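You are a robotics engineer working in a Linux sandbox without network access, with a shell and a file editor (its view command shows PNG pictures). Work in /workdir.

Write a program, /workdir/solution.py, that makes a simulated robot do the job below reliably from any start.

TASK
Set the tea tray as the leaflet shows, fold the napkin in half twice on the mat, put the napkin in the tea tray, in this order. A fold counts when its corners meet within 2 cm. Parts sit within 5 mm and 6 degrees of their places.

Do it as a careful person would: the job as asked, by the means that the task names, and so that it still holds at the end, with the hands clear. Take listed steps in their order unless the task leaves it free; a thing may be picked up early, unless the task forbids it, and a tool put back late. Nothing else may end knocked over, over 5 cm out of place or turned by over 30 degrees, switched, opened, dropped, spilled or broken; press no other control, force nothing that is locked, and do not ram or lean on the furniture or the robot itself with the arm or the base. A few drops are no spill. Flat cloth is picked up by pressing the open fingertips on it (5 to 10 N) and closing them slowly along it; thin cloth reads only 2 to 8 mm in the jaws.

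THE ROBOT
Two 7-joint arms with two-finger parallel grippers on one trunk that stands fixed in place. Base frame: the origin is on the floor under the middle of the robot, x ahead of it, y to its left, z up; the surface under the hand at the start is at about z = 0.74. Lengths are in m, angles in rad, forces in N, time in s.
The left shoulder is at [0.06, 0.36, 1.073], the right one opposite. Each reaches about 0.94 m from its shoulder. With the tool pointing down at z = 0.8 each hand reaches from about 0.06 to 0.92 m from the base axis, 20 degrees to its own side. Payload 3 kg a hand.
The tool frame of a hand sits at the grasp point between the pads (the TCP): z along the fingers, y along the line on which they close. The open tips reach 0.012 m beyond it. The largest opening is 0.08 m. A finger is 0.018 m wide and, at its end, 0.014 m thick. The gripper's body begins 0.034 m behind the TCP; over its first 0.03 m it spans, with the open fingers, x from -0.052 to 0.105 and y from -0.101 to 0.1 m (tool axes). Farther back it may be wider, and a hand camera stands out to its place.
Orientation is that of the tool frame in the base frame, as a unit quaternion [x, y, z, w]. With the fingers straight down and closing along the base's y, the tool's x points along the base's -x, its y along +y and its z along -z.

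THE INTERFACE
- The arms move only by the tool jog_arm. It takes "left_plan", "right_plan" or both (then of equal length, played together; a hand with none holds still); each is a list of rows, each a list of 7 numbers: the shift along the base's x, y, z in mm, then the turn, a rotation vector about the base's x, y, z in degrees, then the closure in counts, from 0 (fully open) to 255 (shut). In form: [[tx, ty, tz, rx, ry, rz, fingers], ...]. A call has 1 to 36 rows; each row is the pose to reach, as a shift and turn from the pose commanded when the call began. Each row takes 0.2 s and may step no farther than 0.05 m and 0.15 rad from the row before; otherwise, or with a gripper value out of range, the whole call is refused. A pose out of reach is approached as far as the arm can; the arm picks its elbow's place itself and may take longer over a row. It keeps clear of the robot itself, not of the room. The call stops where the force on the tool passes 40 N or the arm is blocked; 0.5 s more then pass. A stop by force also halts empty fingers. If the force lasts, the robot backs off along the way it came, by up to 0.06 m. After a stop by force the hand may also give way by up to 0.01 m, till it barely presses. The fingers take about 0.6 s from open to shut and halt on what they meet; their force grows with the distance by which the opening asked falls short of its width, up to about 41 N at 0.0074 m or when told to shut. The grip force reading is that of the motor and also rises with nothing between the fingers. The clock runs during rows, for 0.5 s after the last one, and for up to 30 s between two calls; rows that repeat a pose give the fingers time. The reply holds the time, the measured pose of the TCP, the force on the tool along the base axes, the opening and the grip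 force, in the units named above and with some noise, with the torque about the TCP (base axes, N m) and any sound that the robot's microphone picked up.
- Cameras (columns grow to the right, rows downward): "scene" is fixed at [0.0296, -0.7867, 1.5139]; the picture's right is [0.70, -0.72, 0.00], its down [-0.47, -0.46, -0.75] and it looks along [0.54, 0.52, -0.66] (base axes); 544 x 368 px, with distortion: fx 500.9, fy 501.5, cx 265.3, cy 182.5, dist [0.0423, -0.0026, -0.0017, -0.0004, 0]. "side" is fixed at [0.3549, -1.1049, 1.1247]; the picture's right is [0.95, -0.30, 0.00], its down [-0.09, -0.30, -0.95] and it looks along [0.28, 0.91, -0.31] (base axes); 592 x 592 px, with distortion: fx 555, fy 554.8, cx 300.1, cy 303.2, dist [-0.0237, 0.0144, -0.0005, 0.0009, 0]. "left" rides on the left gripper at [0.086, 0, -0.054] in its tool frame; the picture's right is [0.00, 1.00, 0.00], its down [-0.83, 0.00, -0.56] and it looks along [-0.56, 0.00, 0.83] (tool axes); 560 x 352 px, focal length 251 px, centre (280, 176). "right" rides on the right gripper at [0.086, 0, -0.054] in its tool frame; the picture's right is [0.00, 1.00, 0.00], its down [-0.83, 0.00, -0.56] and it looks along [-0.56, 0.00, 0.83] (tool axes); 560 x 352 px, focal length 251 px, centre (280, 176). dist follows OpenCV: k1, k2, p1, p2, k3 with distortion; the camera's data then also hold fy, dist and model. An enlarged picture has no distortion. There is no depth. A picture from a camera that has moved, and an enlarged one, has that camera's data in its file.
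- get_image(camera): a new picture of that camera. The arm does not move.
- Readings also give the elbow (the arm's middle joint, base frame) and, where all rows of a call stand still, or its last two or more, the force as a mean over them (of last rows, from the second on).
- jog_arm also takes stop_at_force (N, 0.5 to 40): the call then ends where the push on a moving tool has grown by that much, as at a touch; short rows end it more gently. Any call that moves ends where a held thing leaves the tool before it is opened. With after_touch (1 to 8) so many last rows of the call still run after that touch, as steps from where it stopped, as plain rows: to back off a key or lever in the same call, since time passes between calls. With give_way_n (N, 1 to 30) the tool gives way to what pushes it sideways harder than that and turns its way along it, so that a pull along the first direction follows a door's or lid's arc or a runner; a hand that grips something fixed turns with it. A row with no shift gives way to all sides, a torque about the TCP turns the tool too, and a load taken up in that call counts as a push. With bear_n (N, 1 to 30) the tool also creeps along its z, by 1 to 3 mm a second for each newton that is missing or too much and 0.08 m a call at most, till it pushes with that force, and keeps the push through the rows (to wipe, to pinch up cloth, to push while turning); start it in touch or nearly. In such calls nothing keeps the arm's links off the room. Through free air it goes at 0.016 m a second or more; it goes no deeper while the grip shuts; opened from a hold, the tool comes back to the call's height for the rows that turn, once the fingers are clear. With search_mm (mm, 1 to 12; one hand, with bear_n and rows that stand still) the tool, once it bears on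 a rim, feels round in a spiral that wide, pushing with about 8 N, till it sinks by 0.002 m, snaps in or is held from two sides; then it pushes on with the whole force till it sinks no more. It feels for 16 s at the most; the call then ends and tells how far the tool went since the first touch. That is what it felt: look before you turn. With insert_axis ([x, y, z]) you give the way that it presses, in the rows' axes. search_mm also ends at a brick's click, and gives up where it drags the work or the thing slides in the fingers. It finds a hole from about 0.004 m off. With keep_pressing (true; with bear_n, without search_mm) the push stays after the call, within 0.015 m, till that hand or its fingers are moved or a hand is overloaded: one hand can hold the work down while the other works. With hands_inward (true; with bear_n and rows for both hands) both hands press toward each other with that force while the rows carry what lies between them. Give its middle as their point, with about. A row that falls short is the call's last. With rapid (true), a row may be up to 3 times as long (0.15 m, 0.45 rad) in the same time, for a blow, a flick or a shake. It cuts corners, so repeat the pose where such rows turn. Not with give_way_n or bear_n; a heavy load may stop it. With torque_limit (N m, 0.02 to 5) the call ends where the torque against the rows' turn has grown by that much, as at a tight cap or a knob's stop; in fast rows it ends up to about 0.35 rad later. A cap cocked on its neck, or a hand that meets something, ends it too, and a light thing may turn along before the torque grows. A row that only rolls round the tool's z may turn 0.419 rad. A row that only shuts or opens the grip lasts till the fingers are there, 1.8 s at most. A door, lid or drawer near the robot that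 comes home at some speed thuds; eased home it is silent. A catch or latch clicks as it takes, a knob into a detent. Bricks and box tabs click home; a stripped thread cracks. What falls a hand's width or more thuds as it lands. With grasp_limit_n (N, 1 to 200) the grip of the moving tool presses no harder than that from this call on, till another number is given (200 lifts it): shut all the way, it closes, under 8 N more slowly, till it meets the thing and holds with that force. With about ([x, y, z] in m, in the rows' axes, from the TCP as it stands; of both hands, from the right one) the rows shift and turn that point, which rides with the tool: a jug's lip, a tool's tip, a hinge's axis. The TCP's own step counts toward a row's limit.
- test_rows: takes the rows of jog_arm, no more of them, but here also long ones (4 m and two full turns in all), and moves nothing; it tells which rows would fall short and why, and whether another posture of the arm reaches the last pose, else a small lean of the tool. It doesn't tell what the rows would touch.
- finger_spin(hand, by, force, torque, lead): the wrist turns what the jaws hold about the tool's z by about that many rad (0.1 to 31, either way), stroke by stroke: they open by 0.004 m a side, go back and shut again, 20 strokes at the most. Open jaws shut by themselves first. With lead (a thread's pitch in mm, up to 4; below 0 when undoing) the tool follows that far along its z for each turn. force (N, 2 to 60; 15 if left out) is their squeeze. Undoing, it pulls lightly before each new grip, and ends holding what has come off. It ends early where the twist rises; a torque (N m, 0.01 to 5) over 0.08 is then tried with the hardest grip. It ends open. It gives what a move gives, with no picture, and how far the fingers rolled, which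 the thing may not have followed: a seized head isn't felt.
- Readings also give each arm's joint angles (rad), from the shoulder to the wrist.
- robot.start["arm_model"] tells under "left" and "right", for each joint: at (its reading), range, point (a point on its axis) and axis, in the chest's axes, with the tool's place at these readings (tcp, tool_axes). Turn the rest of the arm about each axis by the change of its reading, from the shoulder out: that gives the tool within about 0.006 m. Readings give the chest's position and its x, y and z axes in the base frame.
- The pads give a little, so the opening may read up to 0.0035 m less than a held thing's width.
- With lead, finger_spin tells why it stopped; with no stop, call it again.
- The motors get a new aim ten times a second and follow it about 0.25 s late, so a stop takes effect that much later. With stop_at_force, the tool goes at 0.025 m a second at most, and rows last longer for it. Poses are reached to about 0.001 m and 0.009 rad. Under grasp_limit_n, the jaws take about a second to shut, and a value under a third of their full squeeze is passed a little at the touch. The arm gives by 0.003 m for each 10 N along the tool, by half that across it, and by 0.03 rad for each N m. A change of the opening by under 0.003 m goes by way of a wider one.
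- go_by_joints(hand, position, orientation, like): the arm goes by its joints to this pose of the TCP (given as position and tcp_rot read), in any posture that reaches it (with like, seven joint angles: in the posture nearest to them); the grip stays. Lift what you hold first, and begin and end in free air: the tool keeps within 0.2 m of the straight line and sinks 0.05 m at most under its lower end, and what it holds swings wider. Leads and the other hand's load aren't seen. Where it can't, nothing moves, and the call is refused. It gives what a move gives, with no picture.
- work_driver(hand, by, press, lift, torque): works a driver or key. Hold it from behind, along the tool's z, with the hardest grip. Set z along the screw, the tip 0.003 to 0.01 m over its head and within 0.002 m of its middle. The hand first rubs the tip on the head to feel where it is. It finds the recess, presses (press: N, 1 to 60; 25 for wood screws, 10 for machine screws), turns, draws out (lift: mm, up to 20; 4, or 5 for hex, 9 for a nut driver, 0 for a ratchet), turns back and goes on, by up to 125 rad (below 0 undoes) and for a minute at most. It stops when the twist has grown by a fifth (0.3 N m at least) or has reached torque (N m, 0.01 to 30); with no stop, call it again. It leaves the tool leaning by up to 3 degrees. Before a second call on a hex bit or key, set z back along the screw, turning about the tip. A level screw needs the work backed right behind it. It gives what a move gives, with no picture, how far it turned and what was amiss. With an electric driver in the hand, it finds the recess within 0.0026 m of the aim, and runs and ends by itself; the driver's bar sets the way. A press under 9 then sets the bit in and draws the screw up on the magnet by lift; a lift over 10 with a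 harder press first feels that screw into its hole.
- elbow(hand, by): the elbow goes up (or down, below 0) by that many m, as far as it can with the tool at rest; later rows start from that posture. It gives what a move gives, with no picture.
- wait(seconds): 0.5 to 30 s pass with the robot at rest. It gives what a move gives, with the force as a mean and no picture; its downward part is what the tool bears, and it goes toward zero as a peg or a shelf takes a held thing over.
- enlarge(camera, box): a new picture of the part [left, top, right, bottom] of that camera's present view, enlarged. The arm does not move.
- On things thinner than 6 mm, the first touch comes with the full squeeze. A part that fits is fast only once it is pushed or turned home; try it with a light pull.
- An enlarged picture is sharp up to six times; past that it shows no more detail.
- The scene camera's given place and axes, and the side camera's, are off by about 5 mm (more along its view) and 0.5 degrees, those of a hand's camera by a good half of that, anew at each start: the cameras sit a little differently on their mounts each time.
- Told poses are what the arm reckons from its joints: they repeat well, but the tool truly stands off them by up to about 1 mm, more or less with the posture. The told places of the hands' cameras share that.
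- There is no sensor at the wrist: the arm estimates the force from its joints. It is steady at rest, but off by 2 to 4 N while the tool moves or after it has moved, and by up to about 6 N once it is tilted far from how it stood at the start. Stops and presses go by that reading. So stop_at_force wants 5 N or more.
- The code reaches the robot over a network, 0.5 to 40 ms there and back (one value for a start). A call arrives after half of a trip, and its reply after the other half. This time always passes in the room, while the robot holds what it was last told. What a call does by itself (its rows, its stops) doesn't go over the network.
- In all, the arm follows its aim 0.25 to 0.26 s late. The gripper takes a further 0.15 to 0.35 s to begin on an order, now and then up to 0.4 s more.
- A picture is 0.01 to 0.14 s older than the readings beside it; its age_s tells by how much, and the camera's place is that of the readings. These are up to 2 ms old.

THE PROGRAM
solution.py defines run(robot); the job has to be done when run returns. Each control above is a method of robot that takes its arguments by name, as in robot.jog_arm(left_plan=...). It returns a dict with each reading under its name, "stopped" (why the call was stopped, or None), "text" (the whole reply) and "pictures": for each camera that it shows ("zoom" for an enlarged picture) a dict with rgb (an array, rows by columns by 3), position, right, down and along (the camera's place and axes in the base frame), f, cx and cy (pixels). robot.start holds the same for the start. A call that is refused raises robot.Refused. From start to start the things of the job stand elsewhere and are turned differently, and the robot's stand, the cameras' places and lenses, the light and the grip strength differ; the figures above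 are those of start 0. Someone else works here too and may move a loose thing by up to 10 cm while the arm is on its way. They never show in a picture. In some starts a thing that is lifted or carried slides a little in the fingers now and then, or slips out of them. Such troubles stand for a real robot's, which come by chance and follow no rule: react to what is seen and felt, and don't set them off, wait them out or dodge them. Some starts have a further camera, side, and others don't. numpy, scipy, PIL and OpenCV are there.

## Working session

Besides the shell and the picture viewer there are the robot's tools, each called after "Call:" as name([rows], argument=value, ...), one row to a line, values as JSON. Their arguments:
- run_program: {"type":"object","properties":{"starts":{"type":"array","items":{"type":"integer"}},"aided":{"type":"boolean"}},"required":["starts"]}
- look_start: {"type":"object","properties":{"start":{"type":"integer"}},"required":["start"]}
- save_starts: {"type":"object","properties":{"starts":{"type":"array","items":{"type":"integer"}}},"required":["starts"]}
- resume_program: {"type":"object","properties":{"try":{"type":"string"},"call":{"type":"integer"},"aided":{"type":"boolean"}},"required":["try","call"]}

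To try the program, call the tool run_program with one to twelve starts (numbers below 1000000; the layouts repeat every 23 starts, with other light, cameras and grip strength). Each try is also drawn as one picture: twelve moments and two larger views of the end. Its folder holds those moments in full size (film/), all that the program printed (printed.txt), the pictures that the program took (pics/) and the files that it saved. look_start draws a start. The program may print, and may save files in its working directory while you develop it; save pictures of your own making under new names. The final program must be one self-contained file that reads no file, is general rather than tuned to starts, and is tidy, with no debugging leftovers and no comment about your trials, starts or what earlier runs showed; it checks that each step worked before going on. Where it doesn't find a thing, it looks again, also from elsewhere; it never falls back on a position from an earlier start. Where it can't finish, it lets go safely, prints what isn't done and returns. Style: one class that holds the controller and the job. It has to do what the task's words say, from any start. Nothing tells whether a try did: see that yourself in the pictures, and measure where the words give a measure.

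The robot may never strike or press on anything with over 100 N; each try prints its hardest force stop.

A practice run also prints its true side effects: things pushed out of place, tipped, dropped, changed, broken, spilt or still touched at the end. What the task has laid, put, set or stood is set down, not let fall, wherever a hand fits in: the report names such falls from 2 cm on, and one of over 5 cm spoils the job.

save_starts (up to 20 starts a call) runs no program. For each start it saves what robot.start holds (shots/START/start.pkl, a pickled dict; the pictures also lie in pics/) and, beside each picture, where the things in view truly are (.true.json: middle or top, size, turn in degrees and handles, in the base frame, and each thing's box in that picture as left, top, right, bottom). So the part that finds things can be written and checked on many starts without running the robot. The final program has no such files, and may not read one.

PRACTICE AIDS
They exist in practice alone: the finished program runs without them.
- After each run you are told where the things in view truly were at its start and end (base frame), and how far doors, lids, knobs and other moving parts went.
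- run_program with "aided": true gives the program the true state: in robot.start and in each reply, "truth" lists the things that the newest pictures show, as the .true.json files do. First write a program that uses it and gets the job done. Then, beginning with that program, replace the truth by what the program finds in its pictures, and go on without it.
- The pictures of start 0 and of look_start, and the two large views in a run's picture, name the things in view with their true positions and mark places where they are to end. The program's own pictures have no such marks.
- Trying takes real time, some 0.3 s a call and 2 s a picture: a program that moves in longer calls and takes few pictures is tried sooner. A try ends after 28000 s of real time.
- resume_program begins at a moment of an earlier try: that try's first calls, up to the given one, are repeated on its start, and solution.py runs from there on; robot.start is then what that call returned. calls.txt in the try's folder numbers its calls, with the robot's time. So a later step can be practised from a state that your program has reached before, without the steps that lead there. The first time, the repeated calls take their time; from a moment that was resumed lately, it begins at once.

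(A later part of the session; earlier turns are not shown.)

View /workdir/dev/a.png

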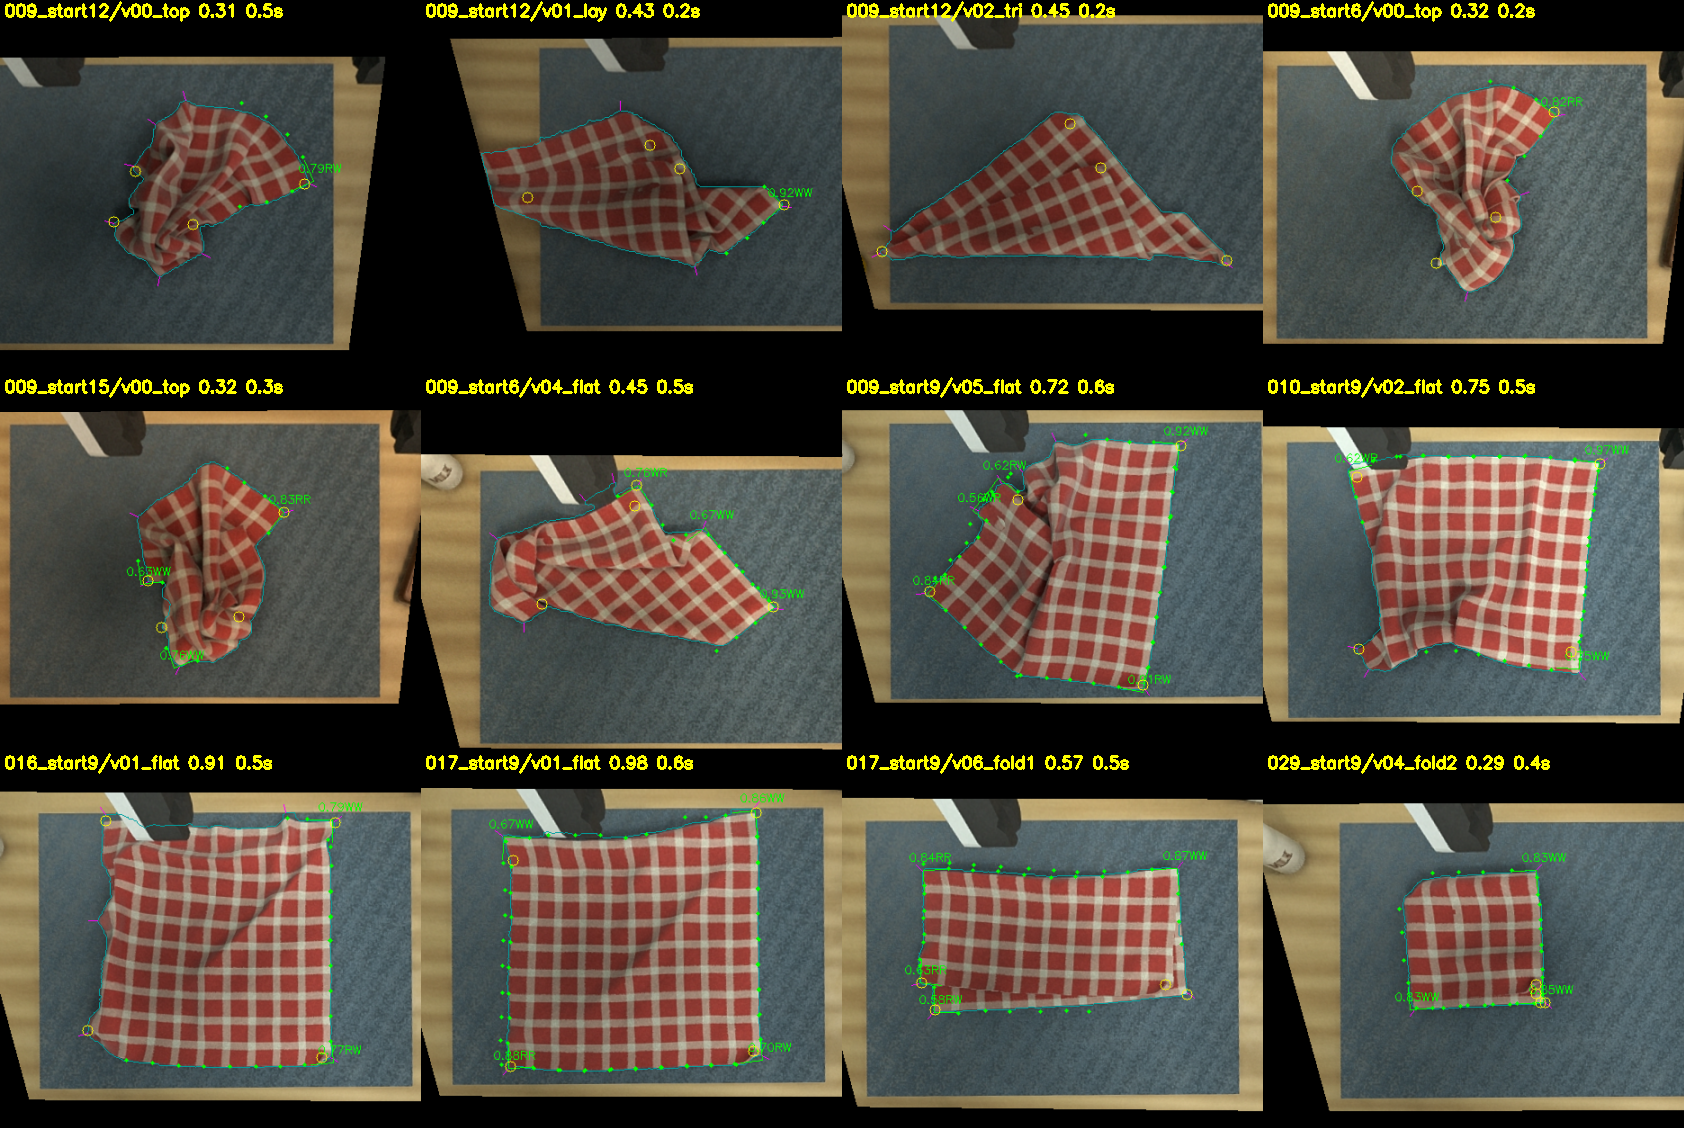

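```bash
cd /workdir; ls src dev; wc -l src/*; cat src/1_head.py src/2_motion.py
```

```text
dev:
a.png
b.png
base.py
build.sh
cal.py
clean.py
f0.py
f1.py
f2.py
k0.py
m0.npy
m0.png
m1.npy
m1.png
m10.npy
m13.npy
m15.npy
m16.npy
m19.npy
m20.npy
m5.npy
mk.sh
mont.py
off.py
old
oldp.py
pv.py
res.sh
rv.py
show.sh
t0.py
t1.py
t2.py
t3.py
t4.py
t5.py
t6.py
t_survey.py
tail.py
u.py
x1.py

src:
1_head.py
2_motion.py
3_see.py
4_survey.py
5_tins.py
6_cloth_see.py
8_run.py
  111 src/1_head.py
  197 src/2_motion.py
  127 src/3_see.py
  273 src/4_survey.py
  228 src/5_tins.py
  112 src/6_cloth_see.py
    7 src/8_run.py
 1055 total
"""Sets the tea tray, folds the napkin in half twice on the mat and lays it in the tray.

A pose is [x, y, z, yaw, lean x, lean y, opening] in metres, degrees and millimetres. The yaw points
away from the hand's camera, the fingers close across it, and the lean is the way they point.
Colours are log ratios (red/green, blue/green, brightness) measured against the table's wood.
"""
import itertools

import cv2
import numpy as np
from scipy import ndimage, optimize, signal
from scipy.spatial.transform import Rotation

HANDS = ("left", "right")
SIDE = {"left": 1, "right": -1}
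OTHER = {"left": "right", "right": "left"}
UP = np.array([0.0, 0.0, 1.0])

SHOULDER = {hand: np.array([0.06, 0.36 * SIDE[hand], 1.073]) for hand in HANDS}
UPPER_ARM, FOREARM, TOOL_LENGTH, WRIST_OFFSET = 0.3266, 0.3928, 0.207, 0.088
CAMERA_PLACE = np.array([0.086, 0.0, -0.054])
# Balls (x, y, z, radius) in tool axes that stand for one shut finger and for the rest of the hand.
FINGER_BALLS = np.array([[0, 0.007, 0.003, 0.010], [0, 0.014, -0.010, 0.012],
                         [0, 0.024, -0.022, 0.015], [0, 0.038, -0.038, 0.018]])
HAND_BALLS = np.array([[0, y, -0.066, 0.032] for y in (-0.07, -0.035, 0, 0.035, 0.07)]
                      + [[-0.03, 0, -0.056, 0.022], [0.082, 0, -0.059, 0.025], [0.05, 0, -0.075, 0.03],
                         [0, 0, -0.13, 0.06], [0, 0, -0.19, 0.055], [0, 0, -0.245, 0.05]])
FINGERS = 2 * len(FINGER_BALLS)

TABLE_Z, MAT_Z, TRAY_FLOOR_Z, POCKET_RIM_Z, TRAY_RIM_Z = 0.740, 0.743, 0.746, 0.760, 0.762
LEAFLET_TOP_Z, LEAFLET_DEPTH, LEAFLET_SLOPE = 1.005, 0.195, np.radians(29)
MAT_HALF, TRAY_HALF = np.array([0.185, 0.25]), np.array([0.15, 0.14])
COMPARTMENT, COMPARTMENT_HALF = np.array([-0.038, 0.0]), np.array([0.105, 0.133])
NAPKIN, PLAID, CLOTH_Z, CELL = 0.33, 0.033, 0.745, 0.0015
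MAT_COLOUR, PAPER_COLOUR = np.array([-0.28, 0.38]), np.array([-0.12, 0.22])
# The parts in the leaflet's order: radius, height and the pocket's place in the tray.
PARTS = {"tea caddy": (0.0275, 0.073, (0.107, 0.0986)),
         "sugar tin": (0.0255, 0.055, (0.107, 0.0335)),
         "milk powder tin": (0.0235, 0.051, (0.107, -0.0304)),
         "enamel cup": (0.0295, 0.062, (0.107, -0.0968))}
PART_COLOURS = dict(zip(PARTS, np.array([[-0.9, -0.1], [0.08, -1.4], [-0.12, 0.22], [1.1, 0.05]])))


def vec(*values):
    return np.array(values, float)


def length(v):
    return np.linalg.norm(v, axis=-1)


def normed(v):
    return v / np.maximum(length(v), 1e-9)[..., None]


def unit(degrees):
    return np.stack([np.cos(np.radians(degrees)), np.sin(np.radians(degrees))], -1)


def heading(v):
    return np.degrees(np.arctan2(v[..., 1], v[..., 0]))


def wrap(value, centre=0.0, period=360.0):
    return (value - centre + period / 2) % period - period / 2 + centre


def axes(degrees):
    """Rows: the direction at that angle and the one a quarter turn to its left."""
    return np.array([unit(degrees), unit(degrees + 90)])


def at_height(xy, z):
    xy = np.asarray(xy, float)
    return np.concatenate([xy[..., :2], np.broadcast_to(z, xy.shape[:-1])[..., None]], -1)


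def pose(xy, z, yaw=0.0, lean=(0.0, 0.0), opening=80.0):
    """One pose, or an array of them where the arguments are arrays."""
    xy, lean = np.asarray(xy, float), np.asarray(lean, float)
    return np.stack(np.broadcast_arrays(xy[..., 0], xy[..., 1], z, yaw, lean[..., 0], lean[..., 1], opening), -1)


def shifted(poses, xy=(0.0, 0.0), z=0.0, opening=None):
    result = poses + pose(xy, z, opening=0.0)
    if opening is not None:
        result[..., 6] = opening
    return result


def grid(*ranges):
    """Every combination of the given values, as one flat array for each of them."""
    return [g.ravel() for g in np.meshgrid(*ranges, indexing="ij")]


class TeaTrayJob:
    """The controller of both arms and their cameras, and the job that they do."""

    def __init__(self, robot):
        self.robot = robot
        self.now = dict(robot.start)
        self.aim = {hand: pose((0, 0), 0) for hand in HANDS}
        self.load = {hand: None for hand in HANDS}
        self.mount = {hand: np.zeros(6) for hand in HANDS}
        self.wood = {}
        self.table = self.mat = self.mat_half = self.leaflet = self.tray = self.wall = self.tray_hand = None
        self.parts = {}
        self.napkin = np.zeros((0, 2))
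        for hand in HANDS:
            self.aim[hand] = self.measured(hand)

    # ---------------------------------------------------------------- moving

    def call(self, control, **arguments):
        reply = getattr(self.robot, control)(**arguments)
        self.now.update(reply)
        return reply

    @staticmethod
    def tilt(poses):
        return Rotation.from_rotvec(np.stack([poses[..., 5], -poses[..., 4], 0 * poses[..., 4]], -1), degrees=True)

    def turn(self, poses):
        spin = Rotation.from_rotvec(poses[..., 3, None] * UP, degrees=True)
        return self.tilt(poses) * spin * Rotation.from_quat([0, 1, 0, 0])

    def measured(self, hand):
        x, _, z = Rotation.from_quat(self.now[hand + "_tcp_rot"]).as_matrix().T
        place = self.now[hand + "_position"]
        result = pose(place, place[2], 0, normed(z[:2]) * np.degrees(np.arccos(min(1, -z[2]))), self.aim[hand][6])
        result[3] = wrap(heading(-self.tilt(result).inv().apply(x)), self.aim[hand][3])
        return result

    def width(self, hand):
        return self.now[hand + "_gripper_width"]

    @staticmethod
    def rows(start, ways, speed, spin=36.0):
        """Cuts the ways of the hands into rows of 0.2 s; all hands pass their n-th pose together."""
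        keys = {hand: np.array([start[hand], *way]) for hand, way in ways.items()}
        steps = np.diff(list(keys.values()), axis=1)
        lasts = np.maximum(length(steps[..., :3]) / speed, length(steps[..., 3:6]) / spin).max(0)
        times = np.r_[0, np.cumsum(np.maximum(lasts, 0.1))]
        count = int(np.ceil(times[-1] / 0.2))
        moments = np.arange(1, count + 1) / count * times[-1]
        return {hand: np.array([np.interp(moments, times, column) for column in key.T]).T for hand, key in keys.items()}

    def play(self, rows, **options):
        """Plays rows of poses; returns why they were stopped, or None."""
        count = len(next(iter(rows.values())))
        for first in range(0, count, 36):
            plans = {}
            for hand, poses in rows.items():
                poses = poses[first:first + 36]
                turns = self.turn(poses) * Rotation.from_quat(self.now[hand + "_tcp_rot"]).inv()
                plans[hand + "_plan"] = np.c_[1000 * (poses[:, :3] - self.now[hand + "_position"]),
                                              turns.as_rotvec(degrees=True),
                                              np.round(255 * (1 - np.clip(poses[:, 6], 0, 80) / 80))].tolist()
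                self.aim[hand] = poses[-1].copy()
            stopped = self.call("jog_arm", **plans, **options)["stopped"]
            for hand in rows:
                actual = self.measured(hand)
                miss = actual - self.aim[hand]
                if stopped or "bear_n" in options or length(miss[:3]) > 0.004 or length(miss[3:6]) > 1.2:
                    self.aim[hand] = actual
            if stopped:
                return stopped
        return None

    def move(self, ways, speed=0.21, **options):
        return self.play(self.rows(self.aim, ways, speed), **options)

    def set_fingers(self, openings, **options):
        self.play({hand: np.array([shifted(self.measured(hand), opening=opening)] * 2)
                   for hand, opening in openings.items()}, **options)

    def touch(self, hand, lowest, force=6.0):
        """Lowers the hand till it meets something; tells whether it did."""
        goal = shifted(self.aim[hand], z=lowest - self.aim[hand][2])
        return bool(self.move({hand: [goal]}, 0.018, stop_at_force=force))

    def rise(self, hands, by=0.08):
        self.move({hand: [self.within_reach(hand, shifted(self.aim[hand], z=by))] for hand in hands}, 0.12)

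    # ---------------------------------------------------------------- keeping clear

    def arm(self, hand, poses):
        """The arm at each of the poses: centres and radii of its balls, and how far its joints are from their ends."""
        tool = self.turn(poses).as_matrix()
        local = np.tile(np.r_[FINGER_BALLS, FINGER_BALLS, HAND_BALLS], (len(poses), 1, 1))
        local[:, :FINGERS, 1] += np.maximum(poses[:, 6:] / 2000, PARTS[self.load[hand]][0] if self.load[hand] else 0)
        local[:, :FINGERS // 2, 1] *= -1
        centres = poses[:, None, :3] + local[..., :3] @ tool.transpose(0, 2, 1)

        along = tool[:, :, 2]
        flange = poses[:, :3] - TOOL_LENGTH * along
        forearm = normed((flange - SHOULDER[hand]) * [1, 1, 0])
        for _ in range(3):
            outward = normed(forearm - along * (forearm * along).sum(1, keepdims=True))
            wrist = flange - WRIST_OFFSET * outward
            span = wrist - SHOULDER[hand]
            reach, level = length(span), normed(span * [1, 1, 0])
            opened = np.clip((UPPER_ARM ** 2 + reach ** 2 - FOREARM ** 2) / (2 * UPPER_ARM * reach), -1, 1)
            raised = (np.arcsin(span[:, 2] / reach) + np.arccos(opened))[:, None]
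            elbow = SHOULDER[hand] + UPPER_ARM * (level * np.cos(raised) + UP * np.sin(raised))
            slope = np.arctan2((wrist - elbow)[:, 2], ((wrist - elbow) * level).sum(1)) - np.radians(12.1)
            forearm = level * np.cos(slope)[:, None] + UP * np.sin(slope)[:, None]
        across = np.cross(UP, level)
        links = [elbow + share * (wrist - elbow) + side * half * across for side in (-1, 1)
                 for share, half in ((0, 0.06), (0.33, 0.04), (0.66, 0.035), (1, 0.035))]
        links.append((elbow + SHOULDER[hand]) / 2)

        twist = SIDE[hand] * (poses[:, 3] - heading(self.tilt(poses).inv().apply(outward)))
        bend = np.degrees(np.arccos(np.clip((forearm * along).sum(1), -1, 1)))
        inward = np.degrees(slope - np.arctan2(along[:, 2], (along * level).sum(1)))
        angles = np.minimum.reduce([twist + 203, 113 - twist, bend - 9, inward + 3])
        joints = np.minimum.reduce([0.712 - reach, reach - 0.215, 0.002 * angles])
        radii = np.r_[local[0, :, 3], np.full(len(links), 0.062)]
        return np.concatenate([centres, np.stack(links, 1)], 1), radii, joints

    @staticmethod
    def outside(*distances):
        """Distance from a body, given the distances beyond its faces, which meet at right angles."""
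        distances = np.array(np.broadcast_arrays(*distances))
        return np.sqrt((np.maximum(distances, 0) ** 2).sum(0)) + np.minimum(distances.max(0), 0)

    def room(self, points, skip=()):
        """Distance of the points from the wall, the leaflet, the tray and the parts."""
        gaps = [np.full(points.shape[:-1], 1.0)]
        if self.wall is not None:
            gaps.append(abs(self.wall) - np.sign(self.wall) * points[..., 1])
        if self.leaflet is not None:
            front, side = np.moveaxis((points[..., :2] - self.leaflet[:2]) @ axes(self.leaflet[2]).T, -1, 0)
            face = front * np.cos(LEAFLET_SLOPE) + (points[..., 2] - TABLE_Z) * np.sin(LEAFLET_SLOPE)
            section = np.maximum.reduce([face, -front - LEAFLET_DEPTH, points[..., 2] - LEAFLET_TOP_Z])
            gaps.append(self.outside(section, abs(side) - self.leaflet[3]) - 0.004)
        if self.tray is not None and "tray" not in skip:
            beyond = abs((points[..., :2] - self.tray[:2]) @ axes(self.tray[2]).T) - TRAY_HALF
            gaps.append(self.outside(beyond[..., 0], beyond[..., 1], points[..., 2] - TRAY_RIM_Z))
        for name, foot in self.parts.items():
            if name not in skip and name not in self.load.values():
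                radius, height, _ = PARTS[name]
                gaps.append(self.outside(length(points[..., :2] - foot[:2]) - radius, points[..., 2] - foot[2] - height))
        return np.min(gaps, 0)

    def slack(self, poses, skip=()):
        """For poses of one hand or of both, the least room that is left, in metres; below zero they can't be taken."""
        gaps, balls = [], []
        for hand, own in poses.items():
            centres, radii, joints = self.arm(hand, own.reshape(-1, 7))
            floor = (centres[:, FINGERS:, 2] - radii[FINGERS:]).min(1) - MAT_Z
            gaps += [joints, floor + 0.008, (self.room(centres, skip) - radii).min(1)]
            balls.append((centres.astype(np.float32), radii))
        if len(balls) == 2:
            (a, a_radii), (b, b_radii) = balls
            squares = (a * a).sum(2)[:, :, None] + (b * b).sum(2)[:, None] - 2 * a @ b.transpose(0, 2, 1)
            gaps.append((np.sqrt(np.maximum(squares, 0)) - a_radii[:, None] - b_radii).min((1, 2)))
        shape = max((own.shape[:-1] for own in poses.values()), key=np.prod)
        return np.min(np.broadcast_arrays(*gaps), 0).reshape(shape)

    def within_reach(self, hand, wanted):
        """The pose, moved toward the shoulder or away from it as far as the arm needs."""
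        inward = normed(SHOULDER[hand][:2] - wanted[:2])
        steps = np.linspace(-0.12, 0.12, 25)
        options = shifted(wanted, steps[:, None] * inward)
        return options[np.argmax(np.minimum(self.arm(hand, options)[2], 0.008) - 0.1 * abs(steps))]

    def rest(self, hand):
        return pose((0.47, 0.33 * SIDE[hand]), 1.12, -45 * SIDE[hand], opening=self.aim[hand][6])

    def travel(self, goals, speed=0.21, low=0.85, skip=()):
        """Takes the hands to their goals by the quickest clear way, going sideways no lower than `low`."""
        def arch(hand, height, by_rest):
            start, goal = self.aim[hand], goals[hand]
            if length(goal[:2] - start[:2]) < 0.015 and abs(goal[3] - start[3]) < 10 and height == low:
                return [start, (start + goal) / 2, goal, goal]
            ends = [self.within_reach(hand, shifted(end, z=height - end[2])) if end[2] < height else end
                    for end in (start, goal)]
            middle = self.rest(hand) if by_rest else self.within_reach(hand, (ends[0] + ends[1]) / 2)
            return [ends[0], middle, ends[1], goal]

        orders = [[list(goals)]] + ([[[hand], [OTHER[hand]]] for hand in HANDS] if len(goals) == 2 else [])
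        ends = {hand: np.array([self.aim[hand], goals.get(hand, self.aim[hand])]) for hand in HANDS}
        wanted = min(0.02, self.slack(ends, skip).min() - 0.002)
        options = []
        for by_rest, height, order in itertools.product((False, True), (low, 0.92, 1.0, 1.07, 1.15), orders):
            place, least, count = dict(self.aim), 1.0, 0
            stages = [{hand: arch(hand, max(height, low), by_rest) for hand in group} for group in order]
            for ways in stages:
                rows = self.rows(place, ways, 0.1, 25)
                least = min(least, self.slack({**place, **rows}, skip).min())
                count += len(next(iter(rows.values())))
                place.update({hand: way[-1] for hand, way in ways.items()})
            options.append((count + 6000 * max(0, wanted - least), least, stages))
            if least >= wanted:
                break
        _, least, stages = min(options, key=lambda option: option[0])
        if least < min(wanted, 0) - 0.006:
            idle = [hand for hand in HANDS if hand not in goals and self.aim[hand][6] > 0]
            if not idle:
                raise RuntimeError("there is no clear way for the arms")
            return self.travel({**goals, idle[0]: self.rest(idle[0])}, speed, low, skip)
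        for ways in stages:
            stopped = self.move(ways, speed)
            if stopped:
                return stopped
        return None
```

```bash
cd /workdir; cat src/3_see.py src/6_cloth_see.py src/8_run.py
```

```text
    # ---------------------------------------------------------------- pictures

    def picture(self, hand, around=None):
        """A picture of that hand's camera, enlarged to the points `around` if there are any."""
        tool = Rotation.from_quat(self.now[hand + "_tcp_rot"]).as_matrix()
        box = None
        if around is not None:
            nominal = dict(hand=hand, tool=tool, position=self.now[hand + "_position"] + tool @ CAMERA_PLACE,
                           axes=tool @ np.array([[0, 1, 0], [-0.826, 0, -0.563], [-0.563, 0, 0.826]]).T,
                           f=251.0, centre=vec(280, 176))
            pixels = self.pixels(nominal, np.reshape(around, (-1, 3)))
            box = np.r_[np.maximum(pixels.min(0), 0), np.minimum(pixels.max(0), [560, 352])].astype(int)
        if box is None or min(box[2:] - box[:2]) < 30:
            raw = self.call("get_image", camera=hand)["pictures"][hand]
        else:
            raw = self.call("enlarge", camera=hand, box=box.tolist())["pictures"]["zoom"]
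        return self.develop(hand, raw)

    def develop(self, hand, raw):
        rgb = np.asarray(raw["rgb"], np.float32)
        logs = np.log(cv2.GaussianBlur(rgb, (0, 0), 0.9) + 4)
        colour = np.dstack([logs[..., 0] - logs[..., 1], logs[..., 2] - logs[..., 1], logs[..., 1]])
        if hand not in self.wood:
            woody = colour[(abs(colour[..., 0] - 0.18) < 0.16) & (abs(colour[..., 1] + 0.47) < 0.25)]
            self.wood[hand] = np.median(woody[woody[:, 2] > np.percentile(woody[:, 2], 40)], 0)
        picture = dict(hand=hand, tool=Rotation.from_quat(self.now[hand + "_tcp_rot"]).as_matrix(),
                       position=vec(*raw["position"]), axes=np.array([raw["right"], raw["down"], raw["along"]]).T,
                       f=raw["f"], centre=vec(raw["cx"], raw["cy"]), rgb=rgb, colour=colour - self.wood[hand])
        balls = []
        for side in HANDS:
            place = shifted(self.measured(side), opening=1000 * self.width(side))
            centres, radii, _ = self.arm(side, place[None])
            count = FINGERS if side == hand else None
            balls.append(np.c_[centres[0], np.minimum(1.5 * radii, radii + 0.015)][:count])
            if self.load[side]:
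                radius, height, _ = PARTS[self.load[side]]
                balls.append([[*(place[:3] - UP * drop), 1.45 * radius] for drop in (0, height - 0.025)])
        picture["clear"] = ~self.hidden(picture, np.concatenate(balls))
        return picture

    def hidden(self, picture, balls):
        """The pixels that the balls (x, y, z, radius) cover."""
        height, width = picture["rgb"].shape[:2]
        origin, rays = self.rays(picture, np.stack(np.meshgrid(np.arange(2, width, 4), np.arange(2, height, 4)), -1))
        offsets = balls[:, :3] - origin
        depths = normed(rays) @ offsets.T
        covered = (depths > 0) & (length(offsets) ** 2 - depths ** 2 < balls[:, 3] ** 2)
        return cv2.resize(covered.any(-1).astype(np.uint8), (width, height), interpolation=cv2.INTER_NEAREST) > 0

    def camera(self, picture):
        """The camera's place and axes, corrected for how it sits on its mount."""
        mount, tool = self.mount[picture["hand"]], picture["tool"]
        return picture["position"] + tool @ mount[:3], Rotation.from_rotvec(tool @ mount[3:]).as_matrix() @ picture["axes"]

    def pixels(self, picture, points):
        origin, frame = self.camera(picture)
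        local = (points - origin) @ frame
        return local[..., :2] / np.maximum(local[..., 2:], 1e-3) * picture["f"] + picture["centre"]

    def rays(self, picture, pixels):
        origin, frame = self.camera(picture)
        return origin, at_height((pixels - picture["centre"]) / picture["f"], 1.0) @ frame.T

    def on_plane(self, picture, pixels, z):
        origin, rays = self.rays(picture, pixels)
        return origin[:2] + rays[..., :2] * ((z - origin[2]) / np.minimum(rays[..., 2], -1e-3))[..., None]

    def sample(self, picture, layer, points):
        """The layer's values where the points (rows by columns) show; NaN where they are out of sight."""
        pixels = (self.pixels(picture, points) - 0.5).astype(np.float32)
        values = cv2.remap(layer.astype(np.float32), pixels, None, cv2.INTER_LINEAR, borderMode=cv2.BORDER_REPLICATE)
        values[cv2.remap(picture["clear"].astype(np.uint8), pixels, None, cv2.INTER_NEAREST) == 0] = np.nan
        return values

    @staticmethod
    def plane(centre, half, step, z, angle=0.0):
        """A level grid of points; its first index runs along `angle`."""
        offsets = np.stack(np.meshgrid(*[np.arange(-h, h + step / 2, step) for h in half], indexing="ij"), -1)
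        return at_height(centre[:2] + offsets @ axes(angle), z)

    @staticmethod
    def blobs(mask, least=1):
        """The connected parts of a mask, the largest first."""
        count, labels, stats, _ = cv2.connectedComponentsWithStats(mask.astype(np.uint8))
        order = 1 + np.argsort(-stats[1:count, cv2.CC_STAT_AREA])
        return [labels == label for label in order if stats[label, cv2.CC_STAT_AREA] >= least]

    @staticmethod
    def morph(mask, operation, radius):
        disc = cv2.getStructuringElement(cv2.MORPH_ELLIPSE, (2 * int(radius) + 1,) * 2)
        return cv2.morphologyEx(mask.astype(np.uint8), operation, disc) > 0

    @staticmethod
    def outline(place, half, count=40):
        """Points along the sides of a rectangle at place (x, y, yaw), and their outward normals."""
        frame, along = axes(place[2]), np.linspace(-0.93, 0.93, count)[:, None]
        sides = [(sign * frame[i], half[i], half[1 - i] * frame[1 - i]) for i in (0, 1) for sign in (1, -1)]
        return (np.concatenate([place[:2] + distance * normal + along * side for normal, distance, side in sides]),
                np.repeat([side[0] for side in sides], count, 0))

    def viewpoint(self, hand, target, height, slant=0.012, keep=None):
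        """A pose from which the hand's camera looks down on the target from about that height."""
        yaw, lean, aside = grid(np.arange(-210, 211, 15), (-23, -12, 0), (-0.4, -0.2, 0, 0.2, 0.4))
        skew = np.degrees(np.arctan(aside)) - 23 - lean
        poses = pose((0, 0), 0, yaw, lean[:, None] * unit(yaw), 80 if self.aim[hand][6] > 0 else 0)
        eye = at_height(target[:2] - (aside * height)[:, None] * unit(yaw), TABLE_Z + height)
        poses[:, :3] = eye - self.turn(poses).apply(CAMERA_PLACE)
        other = self.aim[OTHER[hand]] if keep is None else keep
        cost = (4 * np.maximum(0.025 - self.slack({hand: poses, OTHER[hand]: other}), 0) + slant * (aside / 0.2) ** 2
                + 0.0003 * skew ** 2 + 0.0001 * abs(yaw - self.aim[hand][3]) + 0.03 * length(poses[:, :3] - self.aim[hand][:3]))
        return cost.min(), poses[np.argmin(cost)]

    def view(self, hands, target, half, height, slant=0.012, enlarged=True):
        """Looks down on the target with whichever of the hands suits best; an empty hand in the way steps aside."""
        options = []
        for hand in hands:
            other = OTHER[hand]
            in_way = self.aim[other][6] > 0 and length(self.aim[other][:2] - target[:2]) < half + 0.17
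            aside = {other: self.rest(other)} if in_way else {}
            if in_way and length(aside[other][:2] - target[:2]) < half + 0.17:
                aside[other][2] += 0.08
            cost, goal = self.viewpoint(hand, target, height, slant, aside.get(other))
            options.append((cost, hand, {hand: goal, **aside}))
        _, hand, goals = min(options, key=lambda option: option[0])
        self.travel(goals)
        return self.picture(hand, self.plane(target, (half, half), half, MAT_Z, goals[hand][3]) if enlarged else None)

    # ---------------------------------------------------------------- seeing the napkin

    def flatten(self, picture, centre, half):
        """The picture laid on the mat: where it shows the napkin, and how red that is there."""
        points = self.plane(centre, (half, half), CELL, CLOTH_Z)
        shows = self.sample(picture, self.napkin_pixels(picture), points)
        red = self.sample(picture, np.clip(picture["colour"][..., 0] + 0.1, 0, 0.9), points)
        return dict(points=points[..., :2], layers=np.dstack([shows, red]))

    def look_at_napkin(self, hands=HANDS, height=0.48):
        """A view of the whole napkin from above, with its outline and the corners that lie clear."""
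        for attempt in range(6):
            if not len(self.napkin):
                self.search(attempt)
                continue
            middle = (self.napkin.min(0) + self.napkin.max(0)) / 2
            half = length(self.napkin - middle).max() + 0.05 + 0.03 * attempt
            cloth = self.flatten(self.view(hands, middle, half, height + 0.02 * attempt), middle, 0.4)
            shows = cloth["layers"][..., 0]
            pieces = self.blobs((shows > 0.5) & (self.room(at_height(cloth["points"], 0.78), ["tray"]) > 0.004), 1500)
            self.napkin = cloth["points"][pieces[0]][::40] if pieces else np.zeros((0, 2))
            if not pieces:
                continue
            cut = self.morph(pieces[0], cv2.MORPH_DILATE, 2) & np.isnan(shows)
            for hand in set(HANDS) - set(hands):
                cut &= length(cloth["points"] - self.aim[hand][:2]) > 0.22
            if cut.sum() < 30 or attempt >= 2:
                return self.describe(cloth, ndimage.binary_fill_holes(pieces[0]))
        raise RuntimeError("the napkin was not found")

    def describe(self, cloth, mask):
        shows = cloth["layers"][..., 0]
        shows[...] = np.where(np.isnan(shows), np.nan, mask)
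        cloth.update(inside=cloth["points"][mask], area=mask.sum() * CELL ** 2, tips=self.tips(cloth))
        corners = [self.fit_corner(cloth, *tip) for tip in cloth["tips"]]
        cloth["corners"] = []
        for corner in sorted(corners, key=lambda corner: -corner["score"]):
            if corner["score"] > 0.55 and all(length(corner["at"] - other["at"]) > 0.02 for other in cloth["corners"]):
                corner["walks"] = [self.walk(cloth, corner, edge) for edge in (0, 1)]
                cloth["corners"].append(corner)
        return cloth

    def tips(self, cloth):
        """The points at which the outline juts out, each with the direction that leads into the cloth."""
        shows, radius = cloth["layers"][..., 0], int(0.024 / CELL)
        mask = shows > 0.5
        disc = cv2.getStructuringElement(cv2.MORPH_ELLIPSE, (2 * radius + 1,) * 2) / (np.pi * radius ** 2)
        share = cv2.filter2D(np.nan_to_num(shows, nan=1.0), -1, disc)
        rim = mask & ~self.morph(mask, cv2.MORPH_ERODE, 1) & (share < 0.4)
        inside, tips = cloth["points"][mask], []
        for point in cloth["points"][rim][np.argsort(share[rim])]:
            if all(length(point - tip) > 0.025 for tip, _ in tips):
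                tips.append((point, normed(inside[length(inside - point) < 0.04].mean(0) - point)))
        return tips[:12]

    @staticmethod
    def read(cloth, points):
        """The view's layers at points of the mat, given as rows by columns."""
        cells = ((points - cloth["points"][0, 0]) / CELL).astype(np.float32)
        return cv2.remap(cloth["layers"], cells[..., 1], cells[..., 0], cv2.INTER_LINEAR, borderValue=(np.nan,) * 4)

    @staticmethod
    def plaid(material):
        """How red the napkin is at these places, measured from its white corner."""
        white = np.clip(0.5 + (PLAID / 6 - abs(wrap(material - PLAID / 6, 0, PLAID))) / 0.003, 0, 1)
        return (1 - 0.7 * white[..., 0]) * (1 - 0.7 * white[..., 1])

    def fit_patch(self, cloth, place, offsets, red, inside, stages):
        """Moves a patch, given as offsets from a place (x, y, angle), to where it fits best: (score, place)."""
        known = np.isfinite(inside)
        plain = inside > 0.5
        red = normed(red[plain] - red[plain].mean())
        for reach, swing in stages:
            places = place + np.stack(grid(*[np.linspace(-r, r, 7) for r in (*np.broadcast_to(reach, 2), swing)]), -1)
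            places[:, :2] = place[:2] + (places[:, :2] - place[:2]) @ axes(place[2])
            points = places[:, None, :2] + offsets[:, :1] * unit(places[:, 2])[:, None] + offsets[:, 1:] * unit(places[:, 2] + 90)[:, None]
            shows, seen = np.moveaxis(self.read(cloth, points), -1, 0)
            seen = np.nan_to_num(seen[:, plain], nan=0.45)
            wrong = np.nan_to_num(abs(shows - inside), nan=0.3)
            scores = normed(seen - seen.mean(1, keepdims=True)) @ red - wrong[:, plain].mean(1)
            if (known & ~plain).any():
                scores -= 0.8 * wrong[:, known & ~plain].mean(1)
            place = places[np.argmax(scores)]
        return scores.max(), place

    def fit_corner(self, cloth, tip, inward):
        """The napkin's corner that fits a tip best: its place, its two edges and where in the plaid they begin."""
        steps = np.r_[-0.009, -0.006, -0.003, np.arange(0.002, 0.047, 0.003)]
        offsets = np.stack(grid(steps, steps), -1)
        inside = (offsets > 0).all(1).astype(float)
        fits = []
        for begins in itertools.product((0, PLAID / 3), repeat=2):
            fits.append((*self.fit_patch(cloth, vec(*tip, heading(inward) - 45), offsets, self.plaid(offsets + begins), inside,
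                                         ((0.006, 21), (0.002, 6))), begins))
        score, place, begins = max(fits, key=lambda fit: fit[0])
        return dict(score=score, at=place[:2], edges=axes(place[2]), begins=vec(*begins))

    def walk(self, cloth, corner, edge, bare=True):
        """Follows one edge of a corner check by check while it lies flat; returns its points, one for each check."""
        inward = 1 - 2 * edge
        along, across = grid(np.arange(-0.03, 0.003, 0.003), np.r_[-0.009, -0.006, -0.003, np.arange(0.002, 0.036, 0.003)])
        red = self.plaid(np.c_[along, across] + corner["begins"][::inward])
        inside = np.where(across > 0, 1, 0 if bare else np.nan)
        place, points = vec(*corner["at"], heading(corner["edges"][edge])), [corner["at"]]
        for _ in range(9):
            guess = place + vec(*(PLAID * unit(place[2])), 0)
            score, place = self.fit_patch(cloth, guess, np.c_[along, inward * across], red, inside, ((0.006, 12), (0.0015, 4)))
            if score < 0.55:
                break
            points.append(place[:2])
        return np.array(points)

    def run(self):
        self.survey()
        self.set_tray()


def run(robot):
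    TeaTrayJob(robot).run()
```

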